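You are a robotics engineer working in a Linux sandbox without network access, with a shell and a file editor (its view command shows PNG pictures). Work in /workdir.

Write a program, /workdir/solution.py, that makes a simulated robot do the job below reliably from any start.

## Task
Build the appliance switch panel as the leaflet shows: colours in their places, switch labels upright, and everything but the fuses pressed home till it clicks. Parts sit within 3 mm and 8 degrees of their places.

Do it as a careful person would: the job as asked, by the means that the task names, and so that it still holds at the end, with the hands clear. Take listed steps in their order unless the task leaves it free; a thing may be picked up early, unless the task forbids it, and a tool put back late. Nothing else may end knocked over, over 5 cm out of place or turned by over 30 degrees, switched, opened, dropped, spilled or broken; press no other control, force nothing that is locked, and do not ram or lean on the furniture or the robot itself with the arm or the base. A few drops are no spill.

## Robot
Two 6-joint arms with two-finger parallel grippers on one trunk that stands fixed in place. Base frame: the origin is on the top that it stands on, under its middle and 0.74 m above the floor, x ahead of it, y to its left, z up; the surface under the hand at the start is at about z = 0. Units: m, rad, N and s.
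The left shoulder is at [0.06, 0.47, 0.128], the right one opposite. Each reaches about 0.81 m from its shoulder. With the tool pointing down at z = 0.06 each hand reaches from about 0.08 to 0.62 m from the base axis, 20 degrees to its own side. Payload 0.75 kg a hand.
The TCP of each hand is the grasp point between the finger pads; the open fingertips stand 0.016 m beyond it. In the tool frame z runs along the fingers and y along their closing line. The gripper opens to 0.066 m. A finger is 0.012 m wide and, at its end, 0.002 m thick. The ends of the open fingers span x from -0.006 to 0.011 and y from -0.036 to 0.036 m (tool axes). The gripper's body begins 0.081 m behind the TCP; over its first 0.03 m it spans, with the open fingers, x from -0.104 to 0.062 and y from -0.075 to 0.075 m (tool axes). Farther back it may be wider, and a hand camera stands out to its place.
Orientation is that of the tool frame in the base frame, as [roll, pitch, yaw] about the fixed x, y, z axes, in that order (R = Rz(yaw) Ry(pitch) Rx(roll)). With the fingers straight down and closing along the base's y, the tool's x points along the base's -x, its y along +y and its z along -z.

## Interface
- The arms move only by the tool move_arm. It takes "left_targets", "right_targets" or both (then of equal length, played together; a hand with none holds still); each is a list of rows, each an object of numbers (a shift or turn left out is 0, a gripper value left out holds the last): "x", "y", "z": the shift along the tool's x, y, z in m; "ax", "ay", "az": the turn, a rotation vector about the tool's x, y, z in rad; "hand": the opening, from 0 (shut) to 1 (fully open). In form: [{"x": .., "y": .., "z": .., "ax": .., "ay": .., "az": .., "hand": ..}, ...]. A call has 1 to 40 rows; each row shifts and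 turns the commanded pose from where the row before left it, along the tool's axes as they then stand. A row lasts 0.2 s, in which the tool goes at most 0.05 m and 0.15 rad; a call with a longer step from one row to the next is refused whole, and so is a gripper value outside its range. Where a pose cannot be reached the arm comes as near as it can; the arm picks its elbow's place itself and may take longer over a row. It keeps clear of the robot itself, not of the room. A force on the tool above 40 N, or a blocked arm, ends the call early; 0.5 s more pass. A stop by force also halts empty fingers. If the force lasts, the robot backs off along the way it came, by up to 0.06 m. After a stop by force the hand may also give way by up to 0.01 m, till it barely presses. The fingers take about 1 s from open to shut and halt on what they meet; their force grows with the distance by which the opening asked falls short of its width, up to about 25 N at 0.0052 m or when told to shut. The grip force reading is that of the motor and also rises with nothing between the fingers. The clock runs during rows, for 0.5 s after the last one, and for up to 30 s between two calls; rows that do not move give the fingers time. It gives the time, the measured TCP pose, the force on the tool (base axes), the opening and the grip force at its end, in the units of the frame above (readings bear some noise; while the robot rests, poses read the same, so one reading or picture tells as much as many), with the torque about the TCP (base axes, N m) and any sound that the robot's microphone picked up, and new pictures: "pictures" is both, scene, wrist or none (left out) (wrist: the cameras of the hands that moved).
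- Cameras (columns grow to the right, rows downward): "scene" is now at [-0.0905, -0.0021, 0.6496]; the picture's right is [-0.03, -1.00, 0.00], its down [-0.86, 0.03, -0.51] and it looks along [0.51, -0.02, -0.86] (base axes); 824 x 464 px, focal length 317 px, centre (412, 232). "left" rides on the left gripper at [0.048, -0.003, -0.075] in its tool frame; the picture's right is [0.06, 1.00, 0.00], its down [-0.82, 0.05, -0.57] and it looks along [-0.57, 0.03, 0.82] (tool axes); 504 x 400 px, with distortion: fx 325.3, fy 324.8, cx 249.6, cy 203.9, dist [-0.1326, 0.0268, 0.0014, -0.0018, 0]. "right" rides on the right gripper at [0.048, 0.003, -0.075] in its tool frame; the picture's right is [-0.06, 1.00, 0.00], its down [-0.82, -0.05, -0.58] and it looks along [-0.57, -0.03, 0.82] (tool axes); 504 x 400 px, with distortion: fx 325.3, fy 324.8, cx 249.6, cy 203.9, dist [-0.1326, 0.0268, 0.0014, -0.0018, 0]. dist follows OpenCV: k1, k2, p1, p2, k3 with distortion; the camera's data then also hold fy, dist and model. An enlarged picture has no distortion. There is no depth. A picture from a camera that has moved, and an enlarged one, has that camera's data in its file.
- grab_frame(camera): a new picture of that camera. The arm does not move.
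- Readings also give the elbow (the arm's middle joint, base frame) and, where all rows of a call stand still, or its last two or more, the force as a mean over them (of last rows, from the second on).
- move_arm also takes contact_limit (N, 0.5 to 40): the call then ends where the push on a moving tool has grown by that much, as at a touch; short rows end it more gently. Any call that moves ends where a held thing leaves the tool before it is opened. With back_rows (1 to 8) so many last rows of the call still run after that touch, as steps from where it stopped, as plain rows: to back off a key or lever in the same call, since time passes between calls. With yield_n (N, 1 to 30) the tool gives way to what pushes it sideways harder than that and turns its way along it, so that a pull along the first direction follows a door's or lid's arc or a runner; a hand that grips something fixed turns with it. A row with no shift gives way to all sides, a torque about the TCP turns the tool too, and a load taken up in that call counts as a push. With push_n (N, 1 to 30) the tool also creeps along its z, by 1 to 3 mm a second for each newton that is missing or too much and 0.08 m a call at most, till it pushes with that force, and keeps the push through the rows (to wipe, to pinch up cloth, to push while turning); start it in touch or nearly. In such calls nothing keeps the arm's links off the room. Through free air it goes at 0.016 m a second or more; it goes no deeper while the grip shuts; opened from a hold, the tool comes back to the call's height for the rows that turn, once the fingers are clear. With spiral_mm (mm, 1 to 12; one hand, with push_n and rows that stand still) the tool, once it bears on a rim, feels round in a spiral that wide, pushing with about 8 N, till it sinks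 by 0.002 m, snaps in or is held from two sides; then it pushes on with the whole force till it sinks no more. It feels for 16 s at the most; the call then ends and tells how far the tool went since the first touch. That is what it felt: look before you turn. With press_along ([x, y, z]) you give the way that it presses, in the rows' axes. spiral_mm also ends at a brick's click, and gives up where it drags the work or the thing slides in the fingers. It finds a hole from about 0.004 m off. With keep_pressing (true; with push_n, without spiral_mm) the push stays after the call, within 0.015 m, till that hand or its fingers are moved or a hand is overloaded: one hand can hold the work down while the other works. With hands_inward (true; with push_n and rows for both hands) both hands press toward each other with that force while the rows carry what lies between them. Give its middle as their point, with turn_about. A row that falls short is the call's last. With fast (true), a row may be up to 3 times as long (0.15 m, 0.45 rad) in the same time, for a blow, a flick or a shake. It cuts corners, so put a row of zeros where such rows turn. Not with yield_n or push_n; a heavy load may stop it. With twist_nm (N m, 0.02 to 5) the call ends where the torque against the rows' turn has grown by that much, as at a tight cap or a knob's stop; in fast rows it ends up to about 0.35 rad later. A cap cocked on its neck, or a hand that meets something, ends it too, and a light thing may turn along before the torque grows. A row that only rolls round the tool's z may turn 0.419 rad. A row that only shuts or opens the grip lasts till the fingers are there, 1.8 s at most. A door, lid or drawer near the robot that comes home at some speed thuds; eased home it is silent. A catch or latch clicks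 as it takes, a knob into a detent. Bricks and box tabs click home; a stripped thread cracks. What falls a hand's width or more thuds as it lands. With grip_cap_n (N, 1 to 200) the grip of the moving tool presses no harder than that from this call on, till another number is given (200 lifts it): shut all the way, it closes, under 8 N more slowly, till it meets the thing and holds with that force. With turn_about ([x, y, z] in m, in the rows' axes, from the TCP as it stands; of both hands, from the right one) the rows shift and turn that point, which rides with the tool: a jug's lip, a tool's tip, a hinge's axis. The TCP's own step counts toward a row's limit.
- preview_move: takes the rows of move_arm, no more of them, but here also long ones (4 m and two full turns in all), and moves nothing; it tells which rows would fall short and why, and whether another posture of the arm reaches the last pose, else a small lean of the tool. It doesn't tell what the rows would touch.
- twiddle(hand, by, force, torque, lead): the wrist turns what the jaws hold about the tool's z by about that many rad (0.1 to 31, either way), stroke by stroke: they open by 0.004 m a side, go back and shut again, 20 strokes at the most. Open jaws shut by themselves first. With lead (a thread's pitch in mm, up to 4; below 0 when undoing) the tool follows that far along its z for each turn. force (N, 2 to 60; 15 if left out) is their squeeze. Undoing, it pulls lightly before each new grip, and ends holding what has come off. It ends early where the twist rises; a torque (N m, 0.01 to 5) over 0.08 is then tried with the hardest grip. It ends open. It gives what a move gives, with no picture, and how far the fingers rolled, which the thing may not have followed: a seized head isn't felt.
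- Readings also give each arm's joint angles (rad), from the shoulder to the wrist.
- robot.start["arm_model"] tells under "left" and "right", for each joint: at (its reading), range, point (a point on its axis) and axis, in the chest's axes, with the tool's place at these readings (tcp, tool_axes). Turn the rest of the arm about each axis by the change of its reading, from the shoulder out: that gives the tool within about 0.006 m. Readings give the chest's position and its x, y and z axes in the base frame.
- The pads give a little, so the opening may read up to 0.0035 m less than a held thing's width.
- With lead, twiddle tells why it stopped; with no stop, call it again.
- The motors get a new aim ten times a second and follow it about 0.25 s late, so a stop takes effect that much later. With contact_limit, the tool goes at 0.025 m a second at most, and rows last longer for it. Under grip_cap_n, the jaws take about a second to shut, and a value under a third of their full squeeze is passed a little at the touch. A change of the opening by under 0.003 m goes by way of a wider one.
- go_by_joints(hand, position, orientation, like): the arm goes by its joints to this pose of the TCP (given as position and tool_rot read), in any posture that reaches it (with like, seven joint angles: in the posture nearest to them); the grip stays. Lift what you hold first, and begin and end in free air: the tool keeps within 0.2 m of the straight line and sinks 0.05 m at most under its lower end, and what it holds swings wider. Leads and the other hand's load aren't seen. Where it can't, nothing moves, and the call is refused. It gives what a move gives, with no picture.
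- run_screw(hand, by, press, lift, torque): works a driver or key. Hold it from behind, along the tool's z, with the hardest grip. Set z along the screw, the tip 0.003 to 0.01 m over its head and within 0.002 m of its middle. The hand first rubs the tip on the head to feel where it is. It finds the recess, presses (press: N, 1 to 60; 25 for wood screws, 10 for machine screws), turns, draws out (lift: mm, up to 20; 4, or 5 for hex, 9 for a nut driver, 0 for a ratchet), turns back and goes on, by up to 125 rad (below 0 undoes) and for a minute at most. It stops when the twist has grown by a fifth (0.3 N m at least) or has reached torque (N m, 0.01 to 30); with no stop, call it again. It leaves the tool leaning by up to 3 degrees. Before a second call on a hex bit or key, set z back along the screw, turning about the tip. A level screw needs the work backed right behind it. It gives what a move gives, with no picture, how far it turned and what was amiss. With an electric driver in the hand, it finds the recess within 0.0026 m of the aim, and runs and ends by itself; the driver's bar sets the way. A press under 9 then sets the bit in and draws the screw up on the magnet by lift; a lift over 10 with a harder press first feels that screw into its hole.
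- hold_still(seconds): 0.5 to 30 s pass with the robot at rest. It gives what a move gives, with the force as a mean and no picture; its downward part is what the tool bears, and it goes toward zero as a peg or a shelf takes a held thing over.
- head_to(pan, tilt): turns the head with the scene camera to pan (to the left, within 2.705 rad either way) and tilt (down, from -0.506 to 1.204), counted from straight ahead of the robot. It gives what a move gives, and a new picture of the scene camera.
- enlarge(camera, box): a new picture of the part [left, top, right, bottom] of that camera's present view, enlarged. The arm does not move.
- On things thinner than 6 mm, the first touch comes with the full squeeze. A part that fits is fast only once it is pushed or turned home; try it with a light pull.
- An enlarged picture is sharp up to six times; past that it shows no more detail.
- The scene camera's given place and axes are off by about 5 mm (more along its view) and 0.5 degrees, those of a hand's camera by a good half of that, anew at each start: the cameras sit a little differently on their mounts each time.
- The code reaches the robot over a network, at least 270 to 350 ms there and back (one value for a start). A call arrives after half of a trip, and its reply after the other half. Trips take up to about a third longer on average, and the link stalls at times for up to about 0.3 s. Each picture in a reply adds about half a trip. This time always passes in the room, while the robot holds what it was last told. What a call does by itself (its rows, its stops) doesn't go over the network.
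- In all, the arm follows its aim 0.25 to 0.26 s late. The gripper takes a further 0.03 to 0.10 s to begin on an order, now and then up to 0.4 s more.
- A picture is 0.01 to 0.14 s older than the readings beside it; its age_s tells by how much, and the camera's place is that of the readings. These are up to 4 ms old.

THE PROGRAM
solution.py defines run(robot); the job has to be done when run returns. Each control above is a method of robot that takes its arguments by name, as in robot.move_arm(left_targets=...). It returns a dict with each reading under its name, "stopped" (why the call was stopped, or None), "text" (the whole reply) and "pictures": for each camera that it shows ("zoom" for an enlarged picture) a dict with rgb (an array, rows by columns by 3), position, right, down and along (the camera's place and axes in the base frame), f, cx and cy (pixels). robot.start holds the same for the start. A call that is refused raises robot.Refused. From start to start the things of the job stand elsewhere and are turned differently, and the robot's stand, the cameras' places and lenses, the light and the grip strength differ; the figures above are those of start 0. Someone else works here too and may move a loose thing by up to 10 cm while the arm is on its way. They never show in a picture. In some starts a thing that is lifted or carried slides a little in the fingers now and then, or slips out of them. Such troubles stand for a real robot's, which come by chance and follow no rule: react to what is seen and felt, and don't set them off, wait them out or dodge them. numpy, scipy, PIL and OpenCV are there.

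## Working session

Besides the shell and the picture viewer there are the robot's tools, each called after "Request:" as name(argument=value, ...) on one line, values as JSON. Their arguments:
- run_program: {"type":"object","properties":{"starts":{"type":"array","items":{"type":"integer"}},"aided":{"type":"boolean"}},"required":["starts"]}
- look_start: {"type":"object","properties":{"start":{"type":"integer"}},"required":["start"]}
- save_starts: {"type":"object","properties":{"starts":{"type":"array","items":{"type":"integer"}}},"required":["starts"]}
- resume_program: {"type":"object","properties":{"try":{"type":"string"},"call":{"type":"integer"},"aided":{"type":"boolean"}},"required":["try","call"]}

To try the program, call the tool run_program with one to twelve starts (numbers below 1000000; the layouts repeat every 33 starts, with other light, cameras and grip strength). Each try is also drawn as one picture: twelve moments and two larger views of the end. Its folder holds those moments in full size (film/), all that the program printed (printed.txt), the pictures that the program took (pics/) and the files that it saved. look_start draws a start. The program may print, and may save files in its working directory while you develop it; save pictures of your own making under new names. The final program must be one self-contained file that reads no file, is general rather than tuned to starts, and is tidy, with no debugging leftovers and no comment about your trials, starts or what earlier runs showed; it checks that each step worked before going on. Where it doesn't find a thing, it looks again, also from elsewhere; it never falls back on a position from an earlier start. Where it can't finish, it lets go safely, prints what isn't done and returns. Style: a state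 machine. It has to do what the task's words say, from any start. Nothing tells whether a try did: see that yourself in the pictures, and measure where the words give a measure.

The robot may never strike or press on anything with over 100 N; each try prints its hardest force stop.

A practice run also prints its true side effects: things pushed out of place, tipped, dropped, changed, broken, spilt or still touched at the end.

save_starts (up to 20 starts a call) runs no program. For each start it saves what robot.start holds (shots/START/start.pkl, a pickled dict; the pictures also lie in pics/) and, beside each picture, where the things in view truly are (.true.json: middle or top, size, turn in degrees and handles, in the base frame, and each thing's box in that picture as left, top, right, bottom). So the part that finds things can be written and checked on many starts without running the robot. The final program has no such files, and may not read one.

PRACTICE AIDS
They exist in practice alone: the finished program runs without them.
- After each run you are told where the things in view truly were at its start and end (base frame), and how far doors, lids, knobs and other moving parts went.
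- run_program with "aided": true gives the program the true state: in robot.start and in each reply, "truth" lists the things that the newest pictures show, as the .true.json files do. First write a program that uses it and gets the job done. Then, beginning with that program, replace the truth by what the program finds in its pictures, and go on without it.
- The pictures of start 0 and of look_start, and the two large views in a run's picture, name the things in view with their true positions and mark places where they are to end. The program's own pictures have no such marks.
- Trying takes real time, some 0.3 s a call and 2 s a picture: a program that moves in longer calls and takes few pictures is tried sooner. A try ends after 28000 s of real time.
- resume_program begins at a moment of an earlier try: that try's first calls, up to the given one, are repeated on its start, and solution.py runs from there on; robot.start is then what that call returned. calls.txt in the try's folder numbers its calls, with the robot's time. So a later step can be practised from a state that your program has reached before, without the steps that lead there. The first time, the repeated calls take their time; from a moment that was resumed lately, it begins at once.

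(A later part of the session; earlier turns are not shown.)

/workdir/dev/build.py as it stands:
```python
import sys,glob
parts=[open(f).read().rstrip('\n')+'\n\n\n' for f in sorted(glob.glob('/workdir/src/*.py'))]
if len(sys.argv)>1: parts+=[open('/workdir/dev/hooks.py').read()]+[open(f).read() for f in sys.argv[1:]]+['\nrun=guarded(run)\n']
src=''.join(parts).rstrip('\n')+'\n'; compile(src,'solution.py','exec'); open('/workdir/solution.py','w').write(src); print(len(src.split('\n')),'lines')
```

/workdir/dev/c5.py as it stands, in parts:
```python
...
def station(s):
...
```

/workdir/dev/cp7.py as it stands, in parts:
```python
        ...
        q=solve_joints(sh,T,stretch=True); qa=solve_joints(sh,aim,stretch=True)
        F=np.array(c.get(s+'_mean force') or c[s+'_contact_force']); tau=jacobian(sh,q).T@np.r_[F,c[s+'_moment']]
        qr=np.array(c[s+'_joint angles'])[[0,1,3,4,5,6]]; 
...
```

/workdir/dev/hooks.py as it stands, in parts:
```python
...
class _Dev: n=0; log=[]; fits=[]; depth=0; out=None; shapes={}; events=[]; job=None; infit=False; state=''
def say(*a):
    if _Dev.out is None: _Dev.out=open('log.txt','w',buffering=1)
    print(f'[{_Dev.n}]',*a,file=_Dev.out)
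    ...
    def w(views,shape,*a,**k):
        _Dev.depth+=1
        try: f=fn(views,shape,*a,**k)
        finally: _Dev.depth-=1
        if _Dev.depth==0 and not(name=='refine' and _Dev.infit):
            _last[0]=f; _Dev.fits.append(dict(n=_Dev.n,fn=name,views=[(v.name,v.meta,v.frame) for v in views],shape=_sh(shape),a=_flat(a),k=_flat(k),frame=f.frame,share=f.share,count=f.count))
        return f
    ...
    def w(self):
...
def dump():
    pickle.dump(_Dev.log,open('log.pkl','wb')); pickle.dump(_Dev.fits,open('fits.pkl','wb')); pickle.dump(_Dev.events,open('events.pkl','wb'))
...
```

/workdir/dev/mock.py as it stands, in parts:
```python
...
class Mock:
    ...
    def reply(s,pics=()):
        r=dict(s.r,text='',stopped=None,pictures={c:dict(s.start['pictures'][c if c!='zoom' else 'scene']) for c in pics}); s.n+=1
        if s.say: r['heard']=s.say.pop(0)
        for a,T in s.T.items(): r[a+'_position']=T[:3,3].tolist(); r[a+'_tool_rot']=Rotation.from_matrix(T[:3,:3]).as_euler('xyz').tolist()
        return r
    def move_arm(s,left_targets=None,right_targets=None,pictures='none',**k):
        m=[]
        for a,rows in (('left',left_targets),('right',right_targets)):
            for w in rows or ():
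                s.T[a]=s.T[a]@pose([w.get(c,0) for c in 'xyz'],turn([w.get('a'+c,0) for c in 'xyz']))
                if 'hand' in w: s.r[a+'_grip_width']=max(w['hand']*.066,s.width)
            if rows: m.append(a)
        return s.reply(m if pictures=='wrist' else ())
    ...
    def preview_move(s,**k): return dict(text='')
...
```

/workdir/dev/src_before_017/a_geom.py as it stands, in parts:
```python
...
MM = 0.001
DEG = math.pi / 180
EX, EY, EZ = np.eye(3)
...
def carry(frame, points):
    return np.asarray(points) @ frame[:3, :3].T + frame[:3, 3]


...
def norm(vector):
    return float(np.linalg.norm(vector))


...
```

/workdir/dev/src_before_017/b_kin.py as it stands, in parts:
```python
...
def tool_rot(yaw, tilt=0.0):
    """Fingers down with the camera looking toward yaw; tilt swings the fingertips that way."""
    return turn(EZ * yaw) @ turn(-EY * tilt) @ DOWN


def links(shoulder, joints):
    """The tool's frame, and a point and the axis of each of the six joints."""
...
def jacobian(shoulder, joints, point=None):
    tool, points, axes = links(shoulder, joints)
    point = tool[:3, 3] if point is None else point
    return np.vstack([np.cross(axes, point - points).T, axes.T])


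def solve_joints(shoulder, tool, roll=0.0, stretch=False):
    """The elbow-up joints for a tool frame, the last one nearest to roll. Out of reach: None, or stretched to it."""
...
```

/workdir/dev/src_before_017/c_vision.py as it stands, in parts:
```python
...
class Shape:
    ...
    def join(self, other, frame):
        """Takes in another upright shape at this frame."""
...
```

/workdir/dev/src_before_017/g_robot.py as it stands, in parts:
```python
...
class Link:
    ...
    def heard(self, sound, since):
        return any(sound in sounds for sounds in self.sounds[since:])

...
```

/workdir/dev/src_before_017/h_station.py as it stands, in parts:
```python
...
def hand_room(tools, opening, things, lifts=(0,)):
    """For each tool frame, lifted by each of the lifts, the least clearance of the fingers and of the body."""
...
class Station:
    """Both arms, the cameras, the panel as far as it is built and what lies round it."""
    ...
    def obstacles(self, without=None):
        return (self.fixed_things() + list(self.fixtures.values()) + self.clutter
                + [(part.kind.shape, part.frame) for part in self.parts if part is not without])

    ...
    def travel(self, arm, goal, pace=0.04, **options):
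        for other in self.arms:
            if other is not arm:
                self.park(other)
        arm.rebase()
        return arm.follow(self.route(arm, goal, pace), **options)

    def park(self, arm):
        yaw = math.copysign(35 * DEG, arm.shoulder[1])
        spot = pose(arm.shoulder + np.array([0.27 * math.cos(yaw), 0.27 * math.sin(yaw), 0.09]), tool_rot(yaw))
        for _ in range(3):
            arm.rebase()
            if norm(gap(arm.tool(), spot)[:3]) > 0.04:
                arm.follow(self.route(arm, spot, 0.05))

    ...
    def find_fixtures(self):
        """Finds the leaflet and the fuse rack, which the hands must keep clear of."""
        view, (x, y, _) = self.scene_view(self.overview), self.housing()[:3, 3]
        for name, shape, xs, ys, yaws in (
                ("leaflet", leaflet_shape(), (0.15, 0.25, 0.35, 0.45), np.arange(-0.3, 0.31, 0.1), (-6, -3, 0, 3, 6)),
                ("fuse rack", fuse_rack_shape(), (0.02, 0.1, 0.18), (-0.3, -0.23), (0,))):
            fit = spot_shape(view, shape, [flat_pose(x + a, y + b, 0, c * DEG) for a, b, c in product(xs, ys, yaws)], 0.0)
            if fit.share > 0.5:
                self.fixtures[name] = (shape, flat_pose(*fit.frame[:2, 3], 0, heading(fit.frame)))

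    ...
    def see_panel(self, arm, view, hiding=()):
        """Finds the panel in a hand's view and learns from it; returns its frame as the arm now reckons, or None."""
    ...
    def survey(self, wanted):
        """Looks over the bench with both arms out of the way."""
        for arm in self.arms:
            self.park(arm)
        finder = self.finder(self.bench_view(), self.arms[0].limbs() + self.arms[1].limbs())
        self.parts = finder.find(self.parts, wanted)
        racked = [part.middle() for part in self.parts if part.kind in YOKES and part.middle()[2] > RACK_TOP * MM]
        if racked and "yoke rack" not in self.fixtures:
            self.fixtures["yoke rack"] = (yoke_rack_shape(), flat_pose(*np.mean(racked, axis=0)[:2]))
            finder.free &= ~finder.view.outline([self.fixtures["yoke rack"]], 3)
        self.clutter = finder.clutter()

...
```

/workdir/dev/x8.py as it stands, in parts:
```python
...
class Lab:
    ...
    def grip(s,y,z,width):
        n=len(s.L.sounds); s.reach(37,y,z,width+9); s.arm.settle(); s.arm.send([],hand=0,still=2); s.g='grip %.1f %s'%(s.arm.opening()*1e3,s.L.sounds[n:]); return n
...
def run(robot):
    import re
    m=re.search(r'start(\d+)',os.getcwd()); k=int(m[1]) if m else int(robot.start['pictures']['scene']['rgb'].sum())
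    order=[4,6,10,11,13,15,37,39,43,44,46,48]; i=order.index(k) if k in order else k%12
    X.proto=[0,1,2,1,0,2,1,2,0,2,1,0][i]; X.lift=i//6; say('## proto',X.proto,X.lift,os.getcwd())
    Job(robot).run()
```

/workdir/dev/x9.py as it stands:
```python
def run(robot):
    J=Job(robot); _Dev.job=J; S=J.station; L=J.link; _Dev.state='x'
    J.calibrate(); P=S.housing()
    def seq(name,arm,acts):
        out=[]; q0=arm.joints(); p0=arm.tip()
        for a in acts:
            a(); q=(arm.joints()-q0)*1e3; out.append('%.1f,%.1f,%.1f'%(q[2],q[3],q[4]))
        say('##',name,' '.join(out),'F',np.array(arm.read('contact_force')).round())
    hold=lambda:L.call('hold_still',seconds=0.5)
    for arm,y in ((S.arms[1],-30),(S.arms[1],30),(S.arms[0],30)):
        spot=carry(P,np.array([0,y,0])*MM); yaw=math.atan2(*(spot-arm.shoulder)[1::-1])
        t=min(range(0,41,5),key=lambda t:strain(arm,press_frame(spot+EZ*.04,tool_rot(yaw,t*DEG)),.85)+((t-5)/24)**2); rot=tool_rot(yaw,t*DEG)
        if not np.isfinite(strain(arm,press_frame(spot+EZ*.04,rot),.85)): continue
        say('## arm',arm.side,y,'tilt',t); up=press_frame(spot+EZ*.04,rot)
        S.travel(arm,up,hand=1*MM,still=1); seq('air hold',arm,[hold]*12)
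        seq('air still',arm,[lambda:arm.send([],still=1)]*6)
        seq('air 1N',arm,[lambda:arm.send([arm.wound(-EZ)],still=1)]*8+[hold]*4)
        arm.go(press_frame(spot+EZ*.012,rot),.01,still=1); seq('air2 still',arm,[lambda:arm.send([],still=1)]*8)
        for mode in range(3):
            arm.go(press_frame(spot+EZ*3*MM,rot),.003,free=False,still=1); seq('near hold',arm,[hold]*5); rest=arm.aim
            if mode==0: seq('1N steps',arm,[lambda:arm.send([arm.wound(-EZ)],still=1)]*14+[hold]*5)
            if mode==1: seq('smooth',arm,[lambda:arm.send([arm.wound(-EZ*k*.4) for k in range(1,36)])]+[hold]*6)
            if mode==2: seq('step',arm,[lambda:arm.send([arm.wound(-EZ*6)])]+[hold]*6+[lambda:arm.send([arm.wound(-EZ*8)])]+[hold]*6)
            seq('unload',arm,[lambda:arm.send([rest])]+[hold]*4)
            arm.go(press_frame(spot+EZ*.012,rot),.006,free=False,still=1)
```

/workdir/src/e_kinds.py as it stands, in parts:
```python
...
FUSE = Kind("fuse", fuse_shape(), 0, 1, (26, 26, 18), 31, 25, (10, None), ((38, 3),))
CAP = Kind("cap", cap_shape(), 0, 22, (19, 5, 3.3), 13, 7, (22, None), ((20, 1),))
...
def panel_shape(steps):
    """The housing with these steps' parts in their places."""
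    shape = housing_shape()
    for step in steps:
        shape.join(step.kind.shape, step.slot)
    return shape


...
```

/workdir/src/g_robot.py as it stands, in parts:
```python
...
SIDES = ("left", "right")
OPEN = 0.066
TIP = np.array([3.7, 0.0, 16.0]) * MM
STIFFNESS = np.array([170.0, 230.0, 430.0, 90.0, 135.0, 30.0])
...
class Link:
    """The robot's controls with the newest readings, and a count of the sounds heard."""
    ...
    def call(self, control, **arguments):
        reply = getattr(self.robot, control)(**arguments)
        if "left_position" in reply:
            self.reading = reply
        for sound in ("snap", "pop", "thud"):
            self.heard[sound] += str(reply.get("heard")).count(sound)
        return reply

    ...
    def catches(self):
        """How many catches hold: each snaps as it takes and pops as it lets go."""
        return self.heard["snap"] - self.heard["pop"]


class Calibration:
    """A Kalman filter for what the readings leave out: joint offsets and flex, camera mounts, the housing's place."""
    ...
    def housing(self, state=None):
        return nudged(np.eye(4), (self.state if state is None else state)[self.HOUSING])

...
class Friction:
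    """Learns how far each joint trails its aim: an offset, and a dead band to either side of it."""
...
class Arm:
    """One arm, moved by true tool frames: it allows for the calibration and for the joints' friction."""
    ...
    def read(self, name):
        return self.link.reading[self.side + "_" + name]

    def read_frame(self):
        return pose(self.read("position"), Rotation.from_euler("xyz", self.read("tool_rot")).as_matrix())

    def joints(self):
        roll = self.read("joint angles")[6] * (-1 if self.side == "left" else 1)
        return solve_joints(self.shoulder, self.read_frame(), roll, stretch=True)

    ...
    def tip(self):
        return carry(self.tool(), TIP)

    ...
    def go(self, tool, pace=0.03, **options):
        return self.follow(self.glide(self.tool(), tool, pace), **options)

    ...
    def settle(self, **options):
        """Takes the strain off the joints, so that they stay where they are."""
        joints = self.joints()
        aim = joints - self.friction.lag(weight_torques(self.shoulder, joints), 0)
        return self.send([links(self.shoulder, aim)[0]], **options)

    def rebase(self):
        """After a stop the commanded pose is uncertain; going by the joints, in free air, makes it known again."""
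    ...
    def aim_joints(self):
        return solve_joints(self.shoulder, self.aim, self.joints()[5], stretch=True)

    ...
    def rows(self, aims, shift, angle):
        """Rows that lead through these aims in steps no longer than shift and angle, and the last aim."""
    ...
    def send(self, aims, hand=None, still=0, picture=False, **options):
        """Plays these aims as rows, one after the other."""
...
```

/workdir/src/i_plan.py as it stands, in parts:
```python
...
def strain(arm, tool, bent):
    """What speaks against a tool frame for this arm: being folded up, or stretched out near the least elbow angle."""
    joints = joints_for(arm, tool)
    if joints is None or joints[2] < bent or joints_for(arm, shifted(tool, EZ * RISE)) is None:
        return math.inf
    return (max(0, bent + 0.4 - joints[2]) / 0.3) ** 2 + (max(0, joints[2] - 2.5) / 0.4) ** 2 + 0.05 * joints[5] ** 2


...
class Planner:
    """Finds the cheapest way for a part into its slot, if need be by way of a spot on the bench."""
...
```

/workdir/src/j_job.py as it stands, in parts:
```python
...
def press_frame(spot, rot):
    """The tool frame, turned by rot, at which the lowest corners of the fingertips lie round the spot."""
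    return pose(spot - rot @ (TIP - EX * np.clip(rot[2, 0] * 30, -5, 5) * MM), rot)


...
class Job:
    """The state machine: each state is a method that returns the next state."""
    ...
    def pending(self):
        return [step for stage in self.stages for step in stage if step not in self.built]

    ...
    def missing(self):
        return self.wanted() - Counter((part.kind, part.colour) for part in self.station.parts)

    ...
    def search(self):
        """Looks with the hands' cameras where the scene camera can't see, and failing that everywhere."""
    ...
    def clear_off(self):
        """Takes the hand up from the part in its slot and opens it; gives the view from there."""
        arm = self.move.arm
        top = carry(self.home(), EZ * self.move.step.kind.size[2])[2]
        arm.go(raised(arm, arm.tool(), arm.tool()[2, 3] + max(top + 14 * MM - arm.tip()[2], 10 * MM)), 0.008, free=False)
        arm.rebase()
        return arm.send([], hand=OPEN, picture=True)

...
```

```bash
cd /workdir
cat > dev/lab.py <<'EOF'

# reduced build: fuse row only; caps are left loose; then the lab runs
_ls=leaflet_stages
def leaflet_stages():
    s=_ls(); return [s[0][1:],s[2],s[3][1:],s[4],s[5]]
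_rel=Job.release
def release(self):
    m=self.move
    if m.step.kind is not CAP: return _rel(self)
    m.arm.send([],hand=m.grip.width+6*MM,still=1); self.clear_off()
    self.built.append(m.step); self.station.parts.remove(m.part); self.station.panel=panel_shape(self.built)
    say('## cap placed',m.step.y,dict(self.link.heard)); return self.plan if self.pending() else self.finish
Job.release=release
_aud=Job.audit
def audit(self):
    if any(s.kind is CAP for s in self.built): return self.survey
    n=_aud(self)
    return self.plan if n==self.survey and self.pending() and self.move.step in self.built and not self.missing() else n
Job.audit=audit
def save_state(J,name):
    S=J.station
    pickle.dump(dict(n=_Dev.n,state=S.calibration.state,spread=S.calibration.spread,heard=dict(J.link.heard),fix={k:f for k,(s,f) in S.fixtures.items()},
        arms=[dict(shoulder=a.shoulder,mount=a.mount,aim=a.aim,exact=a.exact,fr=vars(a.friction)) for a in S.arms],
        built=[(s.kind.name,s.x,s.y) for s in J.built]),open(name,'wb'))
    say('## saved',name,'call',_Dev.n)
def load_state(robot,path):
    d=pickle.load(open(path,'rb')); J=Job.__new__(Job); S=J.station=Station.__new__(Station)
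    S.link=J.link=Link(robot); S.calibration=Calibration(); S.calibration.state,S.calibration.spread=d['state'],d['spread']; S.link.heard.update(d['heard'])
    S.arms=[]
    for side,v in zip(SIDES,d['arms']):
        a=Arm.__new__(Arm); a.link,a.calibration,a.side=S.link,S.calibration,side; a.shoulder,a.mount,a.aim,a.exact,a.short=v['shoulder'],v['mount'],v['aim'],v['exact'],False
        a.friction=Friction(); vars(a.friction).update(v['fr']); S.arms.append(a)
    shapes={'leaflet':leaflet_shape,'fuse rack':fuse_rack_shape,'yoke rack':yoke_rack_shape}
    S.fixtures={k:(shapes[k](),f) for k,f in d['fix'].items()}; S.parts,S.clutter=[],[]
    J.stages=leaflet_stages(); J.built=[s for st in J.stages for s in st if (s.kind.name,s.x,s.y) in d['built']]; S.panel=panel_shape(J.built)
    J.planner=Planner(S); J.tries=Counter(); J.doubts=0; J.remedies=None; J.searched=0; _Dev.job=J; _Dev.state='lab'
    return J
def f1(v): return '['+' '.join('%.2f'%x for x in np.asarray(v)*1e3)+']'
class Lab:
    def __init__(s,J): s.J=J; s.S=J.station; s.L=J.link; s.P=s.S.housing()
    def spot(s,x,y,z): return carry(s.P,np.array([x,y,z])*MM)
    def snd(s): return str(s.L.reading.get('heard') or '').replace(', ','+')
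    def choose(s,x,y,yaws=None):
        p=s.spot(x,y,43); ways=[]
        for arm in s.S.arms:
            b=math.atan2(*(p-arm.shoulder)[1::-1])
            for yaw in ([b] if yaws is None else yaws):
                for t in range(5,41,5):
                    rot=tool_rot(yaw,t*DEG); T=press_frame(p,rot); c=strain(arm,T,.85)+((t-5)/15)**2
                    if np.isfinite(c) and hand_room(T,1*MM,s.S.obstacles())[1][0]>8*MM: ways.append((c,arm,rot,t))
        _,s.arm,s.rot,s.tilt=min(ways,key=lambda w:w[0])
    def look(s,x,y):
        v=s.S.travel(s.arm,press_frame(s.spot(x,y,66),s.rot),hand=OPEN,still=1,picture=True); p=s.S.see_panel(s.arm,v); s.P=s.S.housing() if p is None else p
        return p is not None
    def miss(s,p): return carry(press_frame(p,s.rot),TIP)-s.arm.tip()
    def hover(s,p,opening=1,wait=14,height=7):
        arm=s.arm; goal=p+EZ*height*MM; out=[]
        arm.go(press_frame(goal+EZ*2*MM,s.rot),.008,hand=opening*MM,still=5); arm.settle()
        for k in range(4):
            a=arm.tip(); s.L.call('hold_still',seconds=wait); m=s.miss(goal); out.append('drift%s miss%s'%(f1(arm.tip()-a),f1(m)))
            if norm(m[:2])<(1.6+.4*k)*MM and -5*MM<m[2]<4*MM: break
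            q=arm.aim_joints(); Jv=jacobian(arm.shoulder,q,carry(arm.aim,TIP))[:3]
            d=np.zeros(6); d[[1,3,4]]=np.linalg.solve(Jv[:,[1,3,4]],m); arm.send([links(arm.shoulder,q+d)[0]])
        say('   hover',' | '.join(out)); s.rest=arm.aim; s.gap=-s.miss(p)[2]
    def play(s,aims):
        arm=s.arm; rows=[]
        for aim in aims:
            if aim is None: rows.append({})
            else: r,arm.aim=arm.rows([aim],.049,.148); rows+=r
        r=s.L.call('move_arm',**{arm.side+'_targets':rows})
        if r['stopped']: say('## STOP',r['stopped']); arm.aim,arm.exact=arm.read_frame(),False
    def tap(s,p,force,split,dwell=4):
        arm=s.arm; q=solve_joints(arm.shoulder,s.rest,arm.joints()[5],stretch=True); Jv=jacobian(arm.shoulder,q,carry(s.rest,TIP))[:3]
        down=q+Jv.T@(-force*EZ)/STIFFNESS; down[1]-=s.gap/Jv[2,1]; up=q.copy(); up[1]+=14*MM/Jv[2,1]
        F=lambda q:links(arm.shoulder,q)[0]; a=arm.tip()
        A=[F(q+(down-q)*.6),F(down)]; B=[F(up),None,None,s.rest]
        if split:
            s.play(A+[None]*(dwell-2)); t='%s F%s moved%s h%.1f ;'%(s.snd(),np.array(arm.read('contact_force')).round(),f1((arm.tip()-a)[:2]),-s.miss(p)[2]*1e3); s.play(B)
        else: t=''; s.play(A+[None]*dwell+B)
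        say('   tap %.1fN'%force,t,s.snd(),'end',f1(arm.tip()-a))
    def cap(s,y,first,split,opening=1,step=1.5,inward=2,**k):
        s.choose(37,y); ok=s.look(37,y); p=s.spot(37,y-math.copysign(inward,y)*(abs(y)>30),43.2); h=Counter(s.L.heard); s.hover(p,opening)
        for force in np.arange(first,19,step):
            s.tap(p,force,split,**k)
            if s.L.heard!=h: break
        d=s.L.heard-h
        say('## cap',y,s.arm.side,'tilt',s.tilt,'first',first,'split',split,'open',opening,'at',force,'S%d P%d'%(d['snap'],d['pop']),'' if ok else 'unseen')
        s.arm.go(press_frame(p+EZ*20*MM,s.rot),.008,free=False)
def start_number():
    import re
    m=re.search(r'start(\d+)',os.getcwd()); return int(m[1]) if m else 0
EOF
cat > dev/x10.py <<'EOF'
ORDER=[33,34,35,36,37,38,39,41,42,43,44,45]
def finish(self):
    if self.pending(): say('## pending',[str(p) for p in self.pending()])
    for arm in self.station.arms: arm.rebase()
    self.link.call('hold_still',seconds=.5); save_state(self,'state.pkl')
    say('## net',self.link.catches()-sum(s.kind not in (FUSE,CAP) for s in self.built))
    k=start_number(); i=ORDER.index(k) if k in ORDER else k; B=Lab(self)
    for y in (15,-15,45,-45):
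        if any(s.kind is CAP and s.y==y for s in self.built): B.cap(y,(7,10)[i%2],(i//2)%2)
    self.station.park(B.arm)
Job.finish=finish
EOF
python3 dev/build.py dev/lab.py dev/x10.py; sed -n 1,60p dev/mock.py
```

```text
2363 lines
# kinematic stand-in for the robot, to catch slips in code paths offline
import os,sys,pickle,copy
os.chdir('/tmp'); exec(open('/workdir/solution.py').read())
class Mock:
    class Refused(Exception): pass
    def __init__(s,k):
        s.start=pickle.load(open(f'/workdir/shots/{k}/start.pkl','rb')); s.r=dict(s.start); s.n=0; s.say=[]
        s.T={a:pose(s.r[a+'_position'],Rotation.from_euler('xyz',s.r[a+'_tool_rot']).as_matrix()) for a in SIDES}
    def reply(s,pics=()):
        r=dict(s.r,text='',stopped=None,pictures={c:dict(s.start['pictures'][c if c!='zoom' else 'scene']) for c in pics}); s.n+=1
        if s.say: r['heard']=s.say.pop(0)
        for a,T in s.T.items(): r[a+'_position']=T[:3,3].tolist(); r[a+'_tool_rot']=Rotation.from_matrix(T[:3,:3]).as_euler('xyz').tolist()
        return r
    def move_arm(s,left_targets=None,right_targets=None,pictures='none',**k):
        m=[]
        for a,rows in (('left',left_targets),('right',right_targets)):
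            for w in rows or ():
                s.T[a]=s.T[a]@pose([w.get(c,0) for c in 'xyz'],turn([w.get('a'+c,0) for c in 'xyz']))
                if 'hand' in w: s.r[a+'_grip_width']=max(w['hand']*.066,s.width)
            if rows: m.append(a)
        return s.reply(m if pictures=='wrist' else ())
    width=0.0
    def go_by_joints(s,hand,position,orientation,like): s.T[hand]=pose(position,Rotation.from_euler('xyz',orientation).as_matrix()); return s.reply()
    def preview_move(s,**k): return dict(text='')
    def grab_frame(s,camera): return s.reply([camera])
    def enlarge(s,camera,box): return s.reply(['zoom'])
    def head_to(s,**k): return s.reply(['scene'])
if __name__=='__main__':
    for upto in (2,6,10,12,20):
        J=Job(Mock(0)); _Dev.job=J; S=J.station; S.calibration.state[36:38]=(.33,-.05)
        J.built=sum(J.stages,[])[:upto]; S.panel=panel_shape(J.built); J.link.heard['snap']=sum(s.kind is not FUSE for s in J.built)-1
        J.move=J.planner.revisit(J.built[-1],J.built); st=J.audit; names=[]
        while st!=J.survey:
            if st.__name__ in('shake','mend'): names.append(st.__name__[0]+':'+J.move.step.kind.name.split()[-1][:3]+'%d/%d'%(J.move.step.x,J.move.step.y))
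            st=st()
        print(upto,J.doubts,' '.join(names))
```

```bash
cd /workdir; python3 - <<'EOF'
s=open('dev/mock.py').read()
s=s.replace("    def preview_move(","    def hold_still(s,**k): return s.reply()\n    def preview_move(")
open('dev/mock.py','w').write(s)
EOF
cat > /tmp/dry.py <<'EOF'
__name__='x'
exec(open('/workdir/dev/mock.py').read())
for hx,hy in ((.33,-.05),(.34,.06),(.34,-.15)):
    J=Job(Mock(0)); _Dev.job=J; S=J.station; S.calibration.state[36:38]=(hx,hy)
    J.built=sum(J.stages,[]); S.panel=panel_shape(J.built); save_state(J,'/tmp/state.pkl')
    J=load_state(J.link.robot,'/tmp/state.pkl'); J.station.see_panel=lambda *a:None
    B=Lab(J)
    for y in (15,-45): B.cap(y,16,y>0)
EOF
time python3 /tmp/dry.py; cut -c1-170 /tmp/log.txt | head -30
```

```text
[0] ## saved /tmp/state.pkl call 0
[9]    hover drift[0.00 0.00 0.00] miss[-4.17 0.80 -15.90] | drift[0.00 0.00 0.00] miss[0.14 0.18 -0.09]
[11]    tap 16.0N  F[-1. -1.  0.] moved[-3.42 -4.97] h-24.0 ;  end [0.00 0.00 -0.00]
[13]    tap 17.5N  F[-1. -1.  0.] moved[-3.75 -5.45] h-26.2 ;  end [0.00 -0.00 -0.00]
[13] ## cap 15 right tilt 10 first 16 split True open 1 at 17.5 S0 P0 unseen
[20]    hover drift[0.00 0.00 0.00] miss[0.32 -2.76 -14.65] | drift[0.00 0.00 0.00] miss[0.13 0.17 -0.07]
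[21]    tap 16.0N   end [0.00 0.00 0.00]
[22]    tap 17.5N   end [0.00 -0.00 0.00]
[22] ## cap -45 right tilt 5 first 16 split False open 1 at 17.5 S0 P0 unseen
[23] ## saved /tmp/state.pkl call 23
[32]    hover drift[0.00 0.00 0.00] miss[0.09 2.44 -15.02] | drift[0.00 0.00 0.00] miss[0.13 -0.17 -0.06]
[34]    tap 16.0N  F[-0.  0.  0.] moved[-3.41 4.14] h-21.4 ;  end [0.00 0.00 0.00]
[36]    tap 17.5N  F[-0.  0.  0.] moved[-3.74 4.54] h-23.4 ;  end [0.00 0.00 0.00]
[36] ## cap 15 left tilt 5 first 16 split True open 1 at 17.5 S0 P0 unseen
[43]    hover drift[0.00 0.00 0.00] miss[-1.91 0.75 -16.11] | drift[0.00 0.00 0.00] miss[0.14 -0.19 -0.06]
[44]    tap 16.0N   end [0.00 0.00 0.00]
[45]    tap 17.5N   end [-0.00 0.00 0.00]
[45] ## cap -45 left tilt 15 first 16 split False open 1 at 17.5 S0 P0 unseen
[46] ## saved /tmp/state.pkl call 46
[55]    hover drift[0.00 0.00 0.00] miss[-0.41 -2.48 -13.45] | drift[0.00 0.00 0.00] miss[0.13 0.14 -0.07]
[57]    tap 16.0N  F[-1. -1.  0.] moved[-3.80 -3.93] h-18.2 ;  end [0.00 -0.00 -0.00]
[59]    tap 17.5N  F[-1. -1.  0.] moved[-4.15 -4.30] h-19.9 ;  end [0.00 0.00 0.00]
[59] ## cap 15 right tilt 5 first 16 split True open 1 at 17.5 S0 P0 unseen
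[66]    hover drift[0.00 0.00 0.00] miss[-0.58 -2.71 -12.56] | drift[0.00 0.00 0.00] miss[0.13 0.12 -0.08]
[67]    tap 16.0N   end [0.00 -0.00 0.00]
[68]    tap 17.5N   end [0.00 0.00 0.00]
[68] ## cap -45 right tilt 5 first 16 split False open 1 at 17.5 S0 P0 unseen
real	0m1.436s
user	0m1.201s
sys	0m0.144s
```

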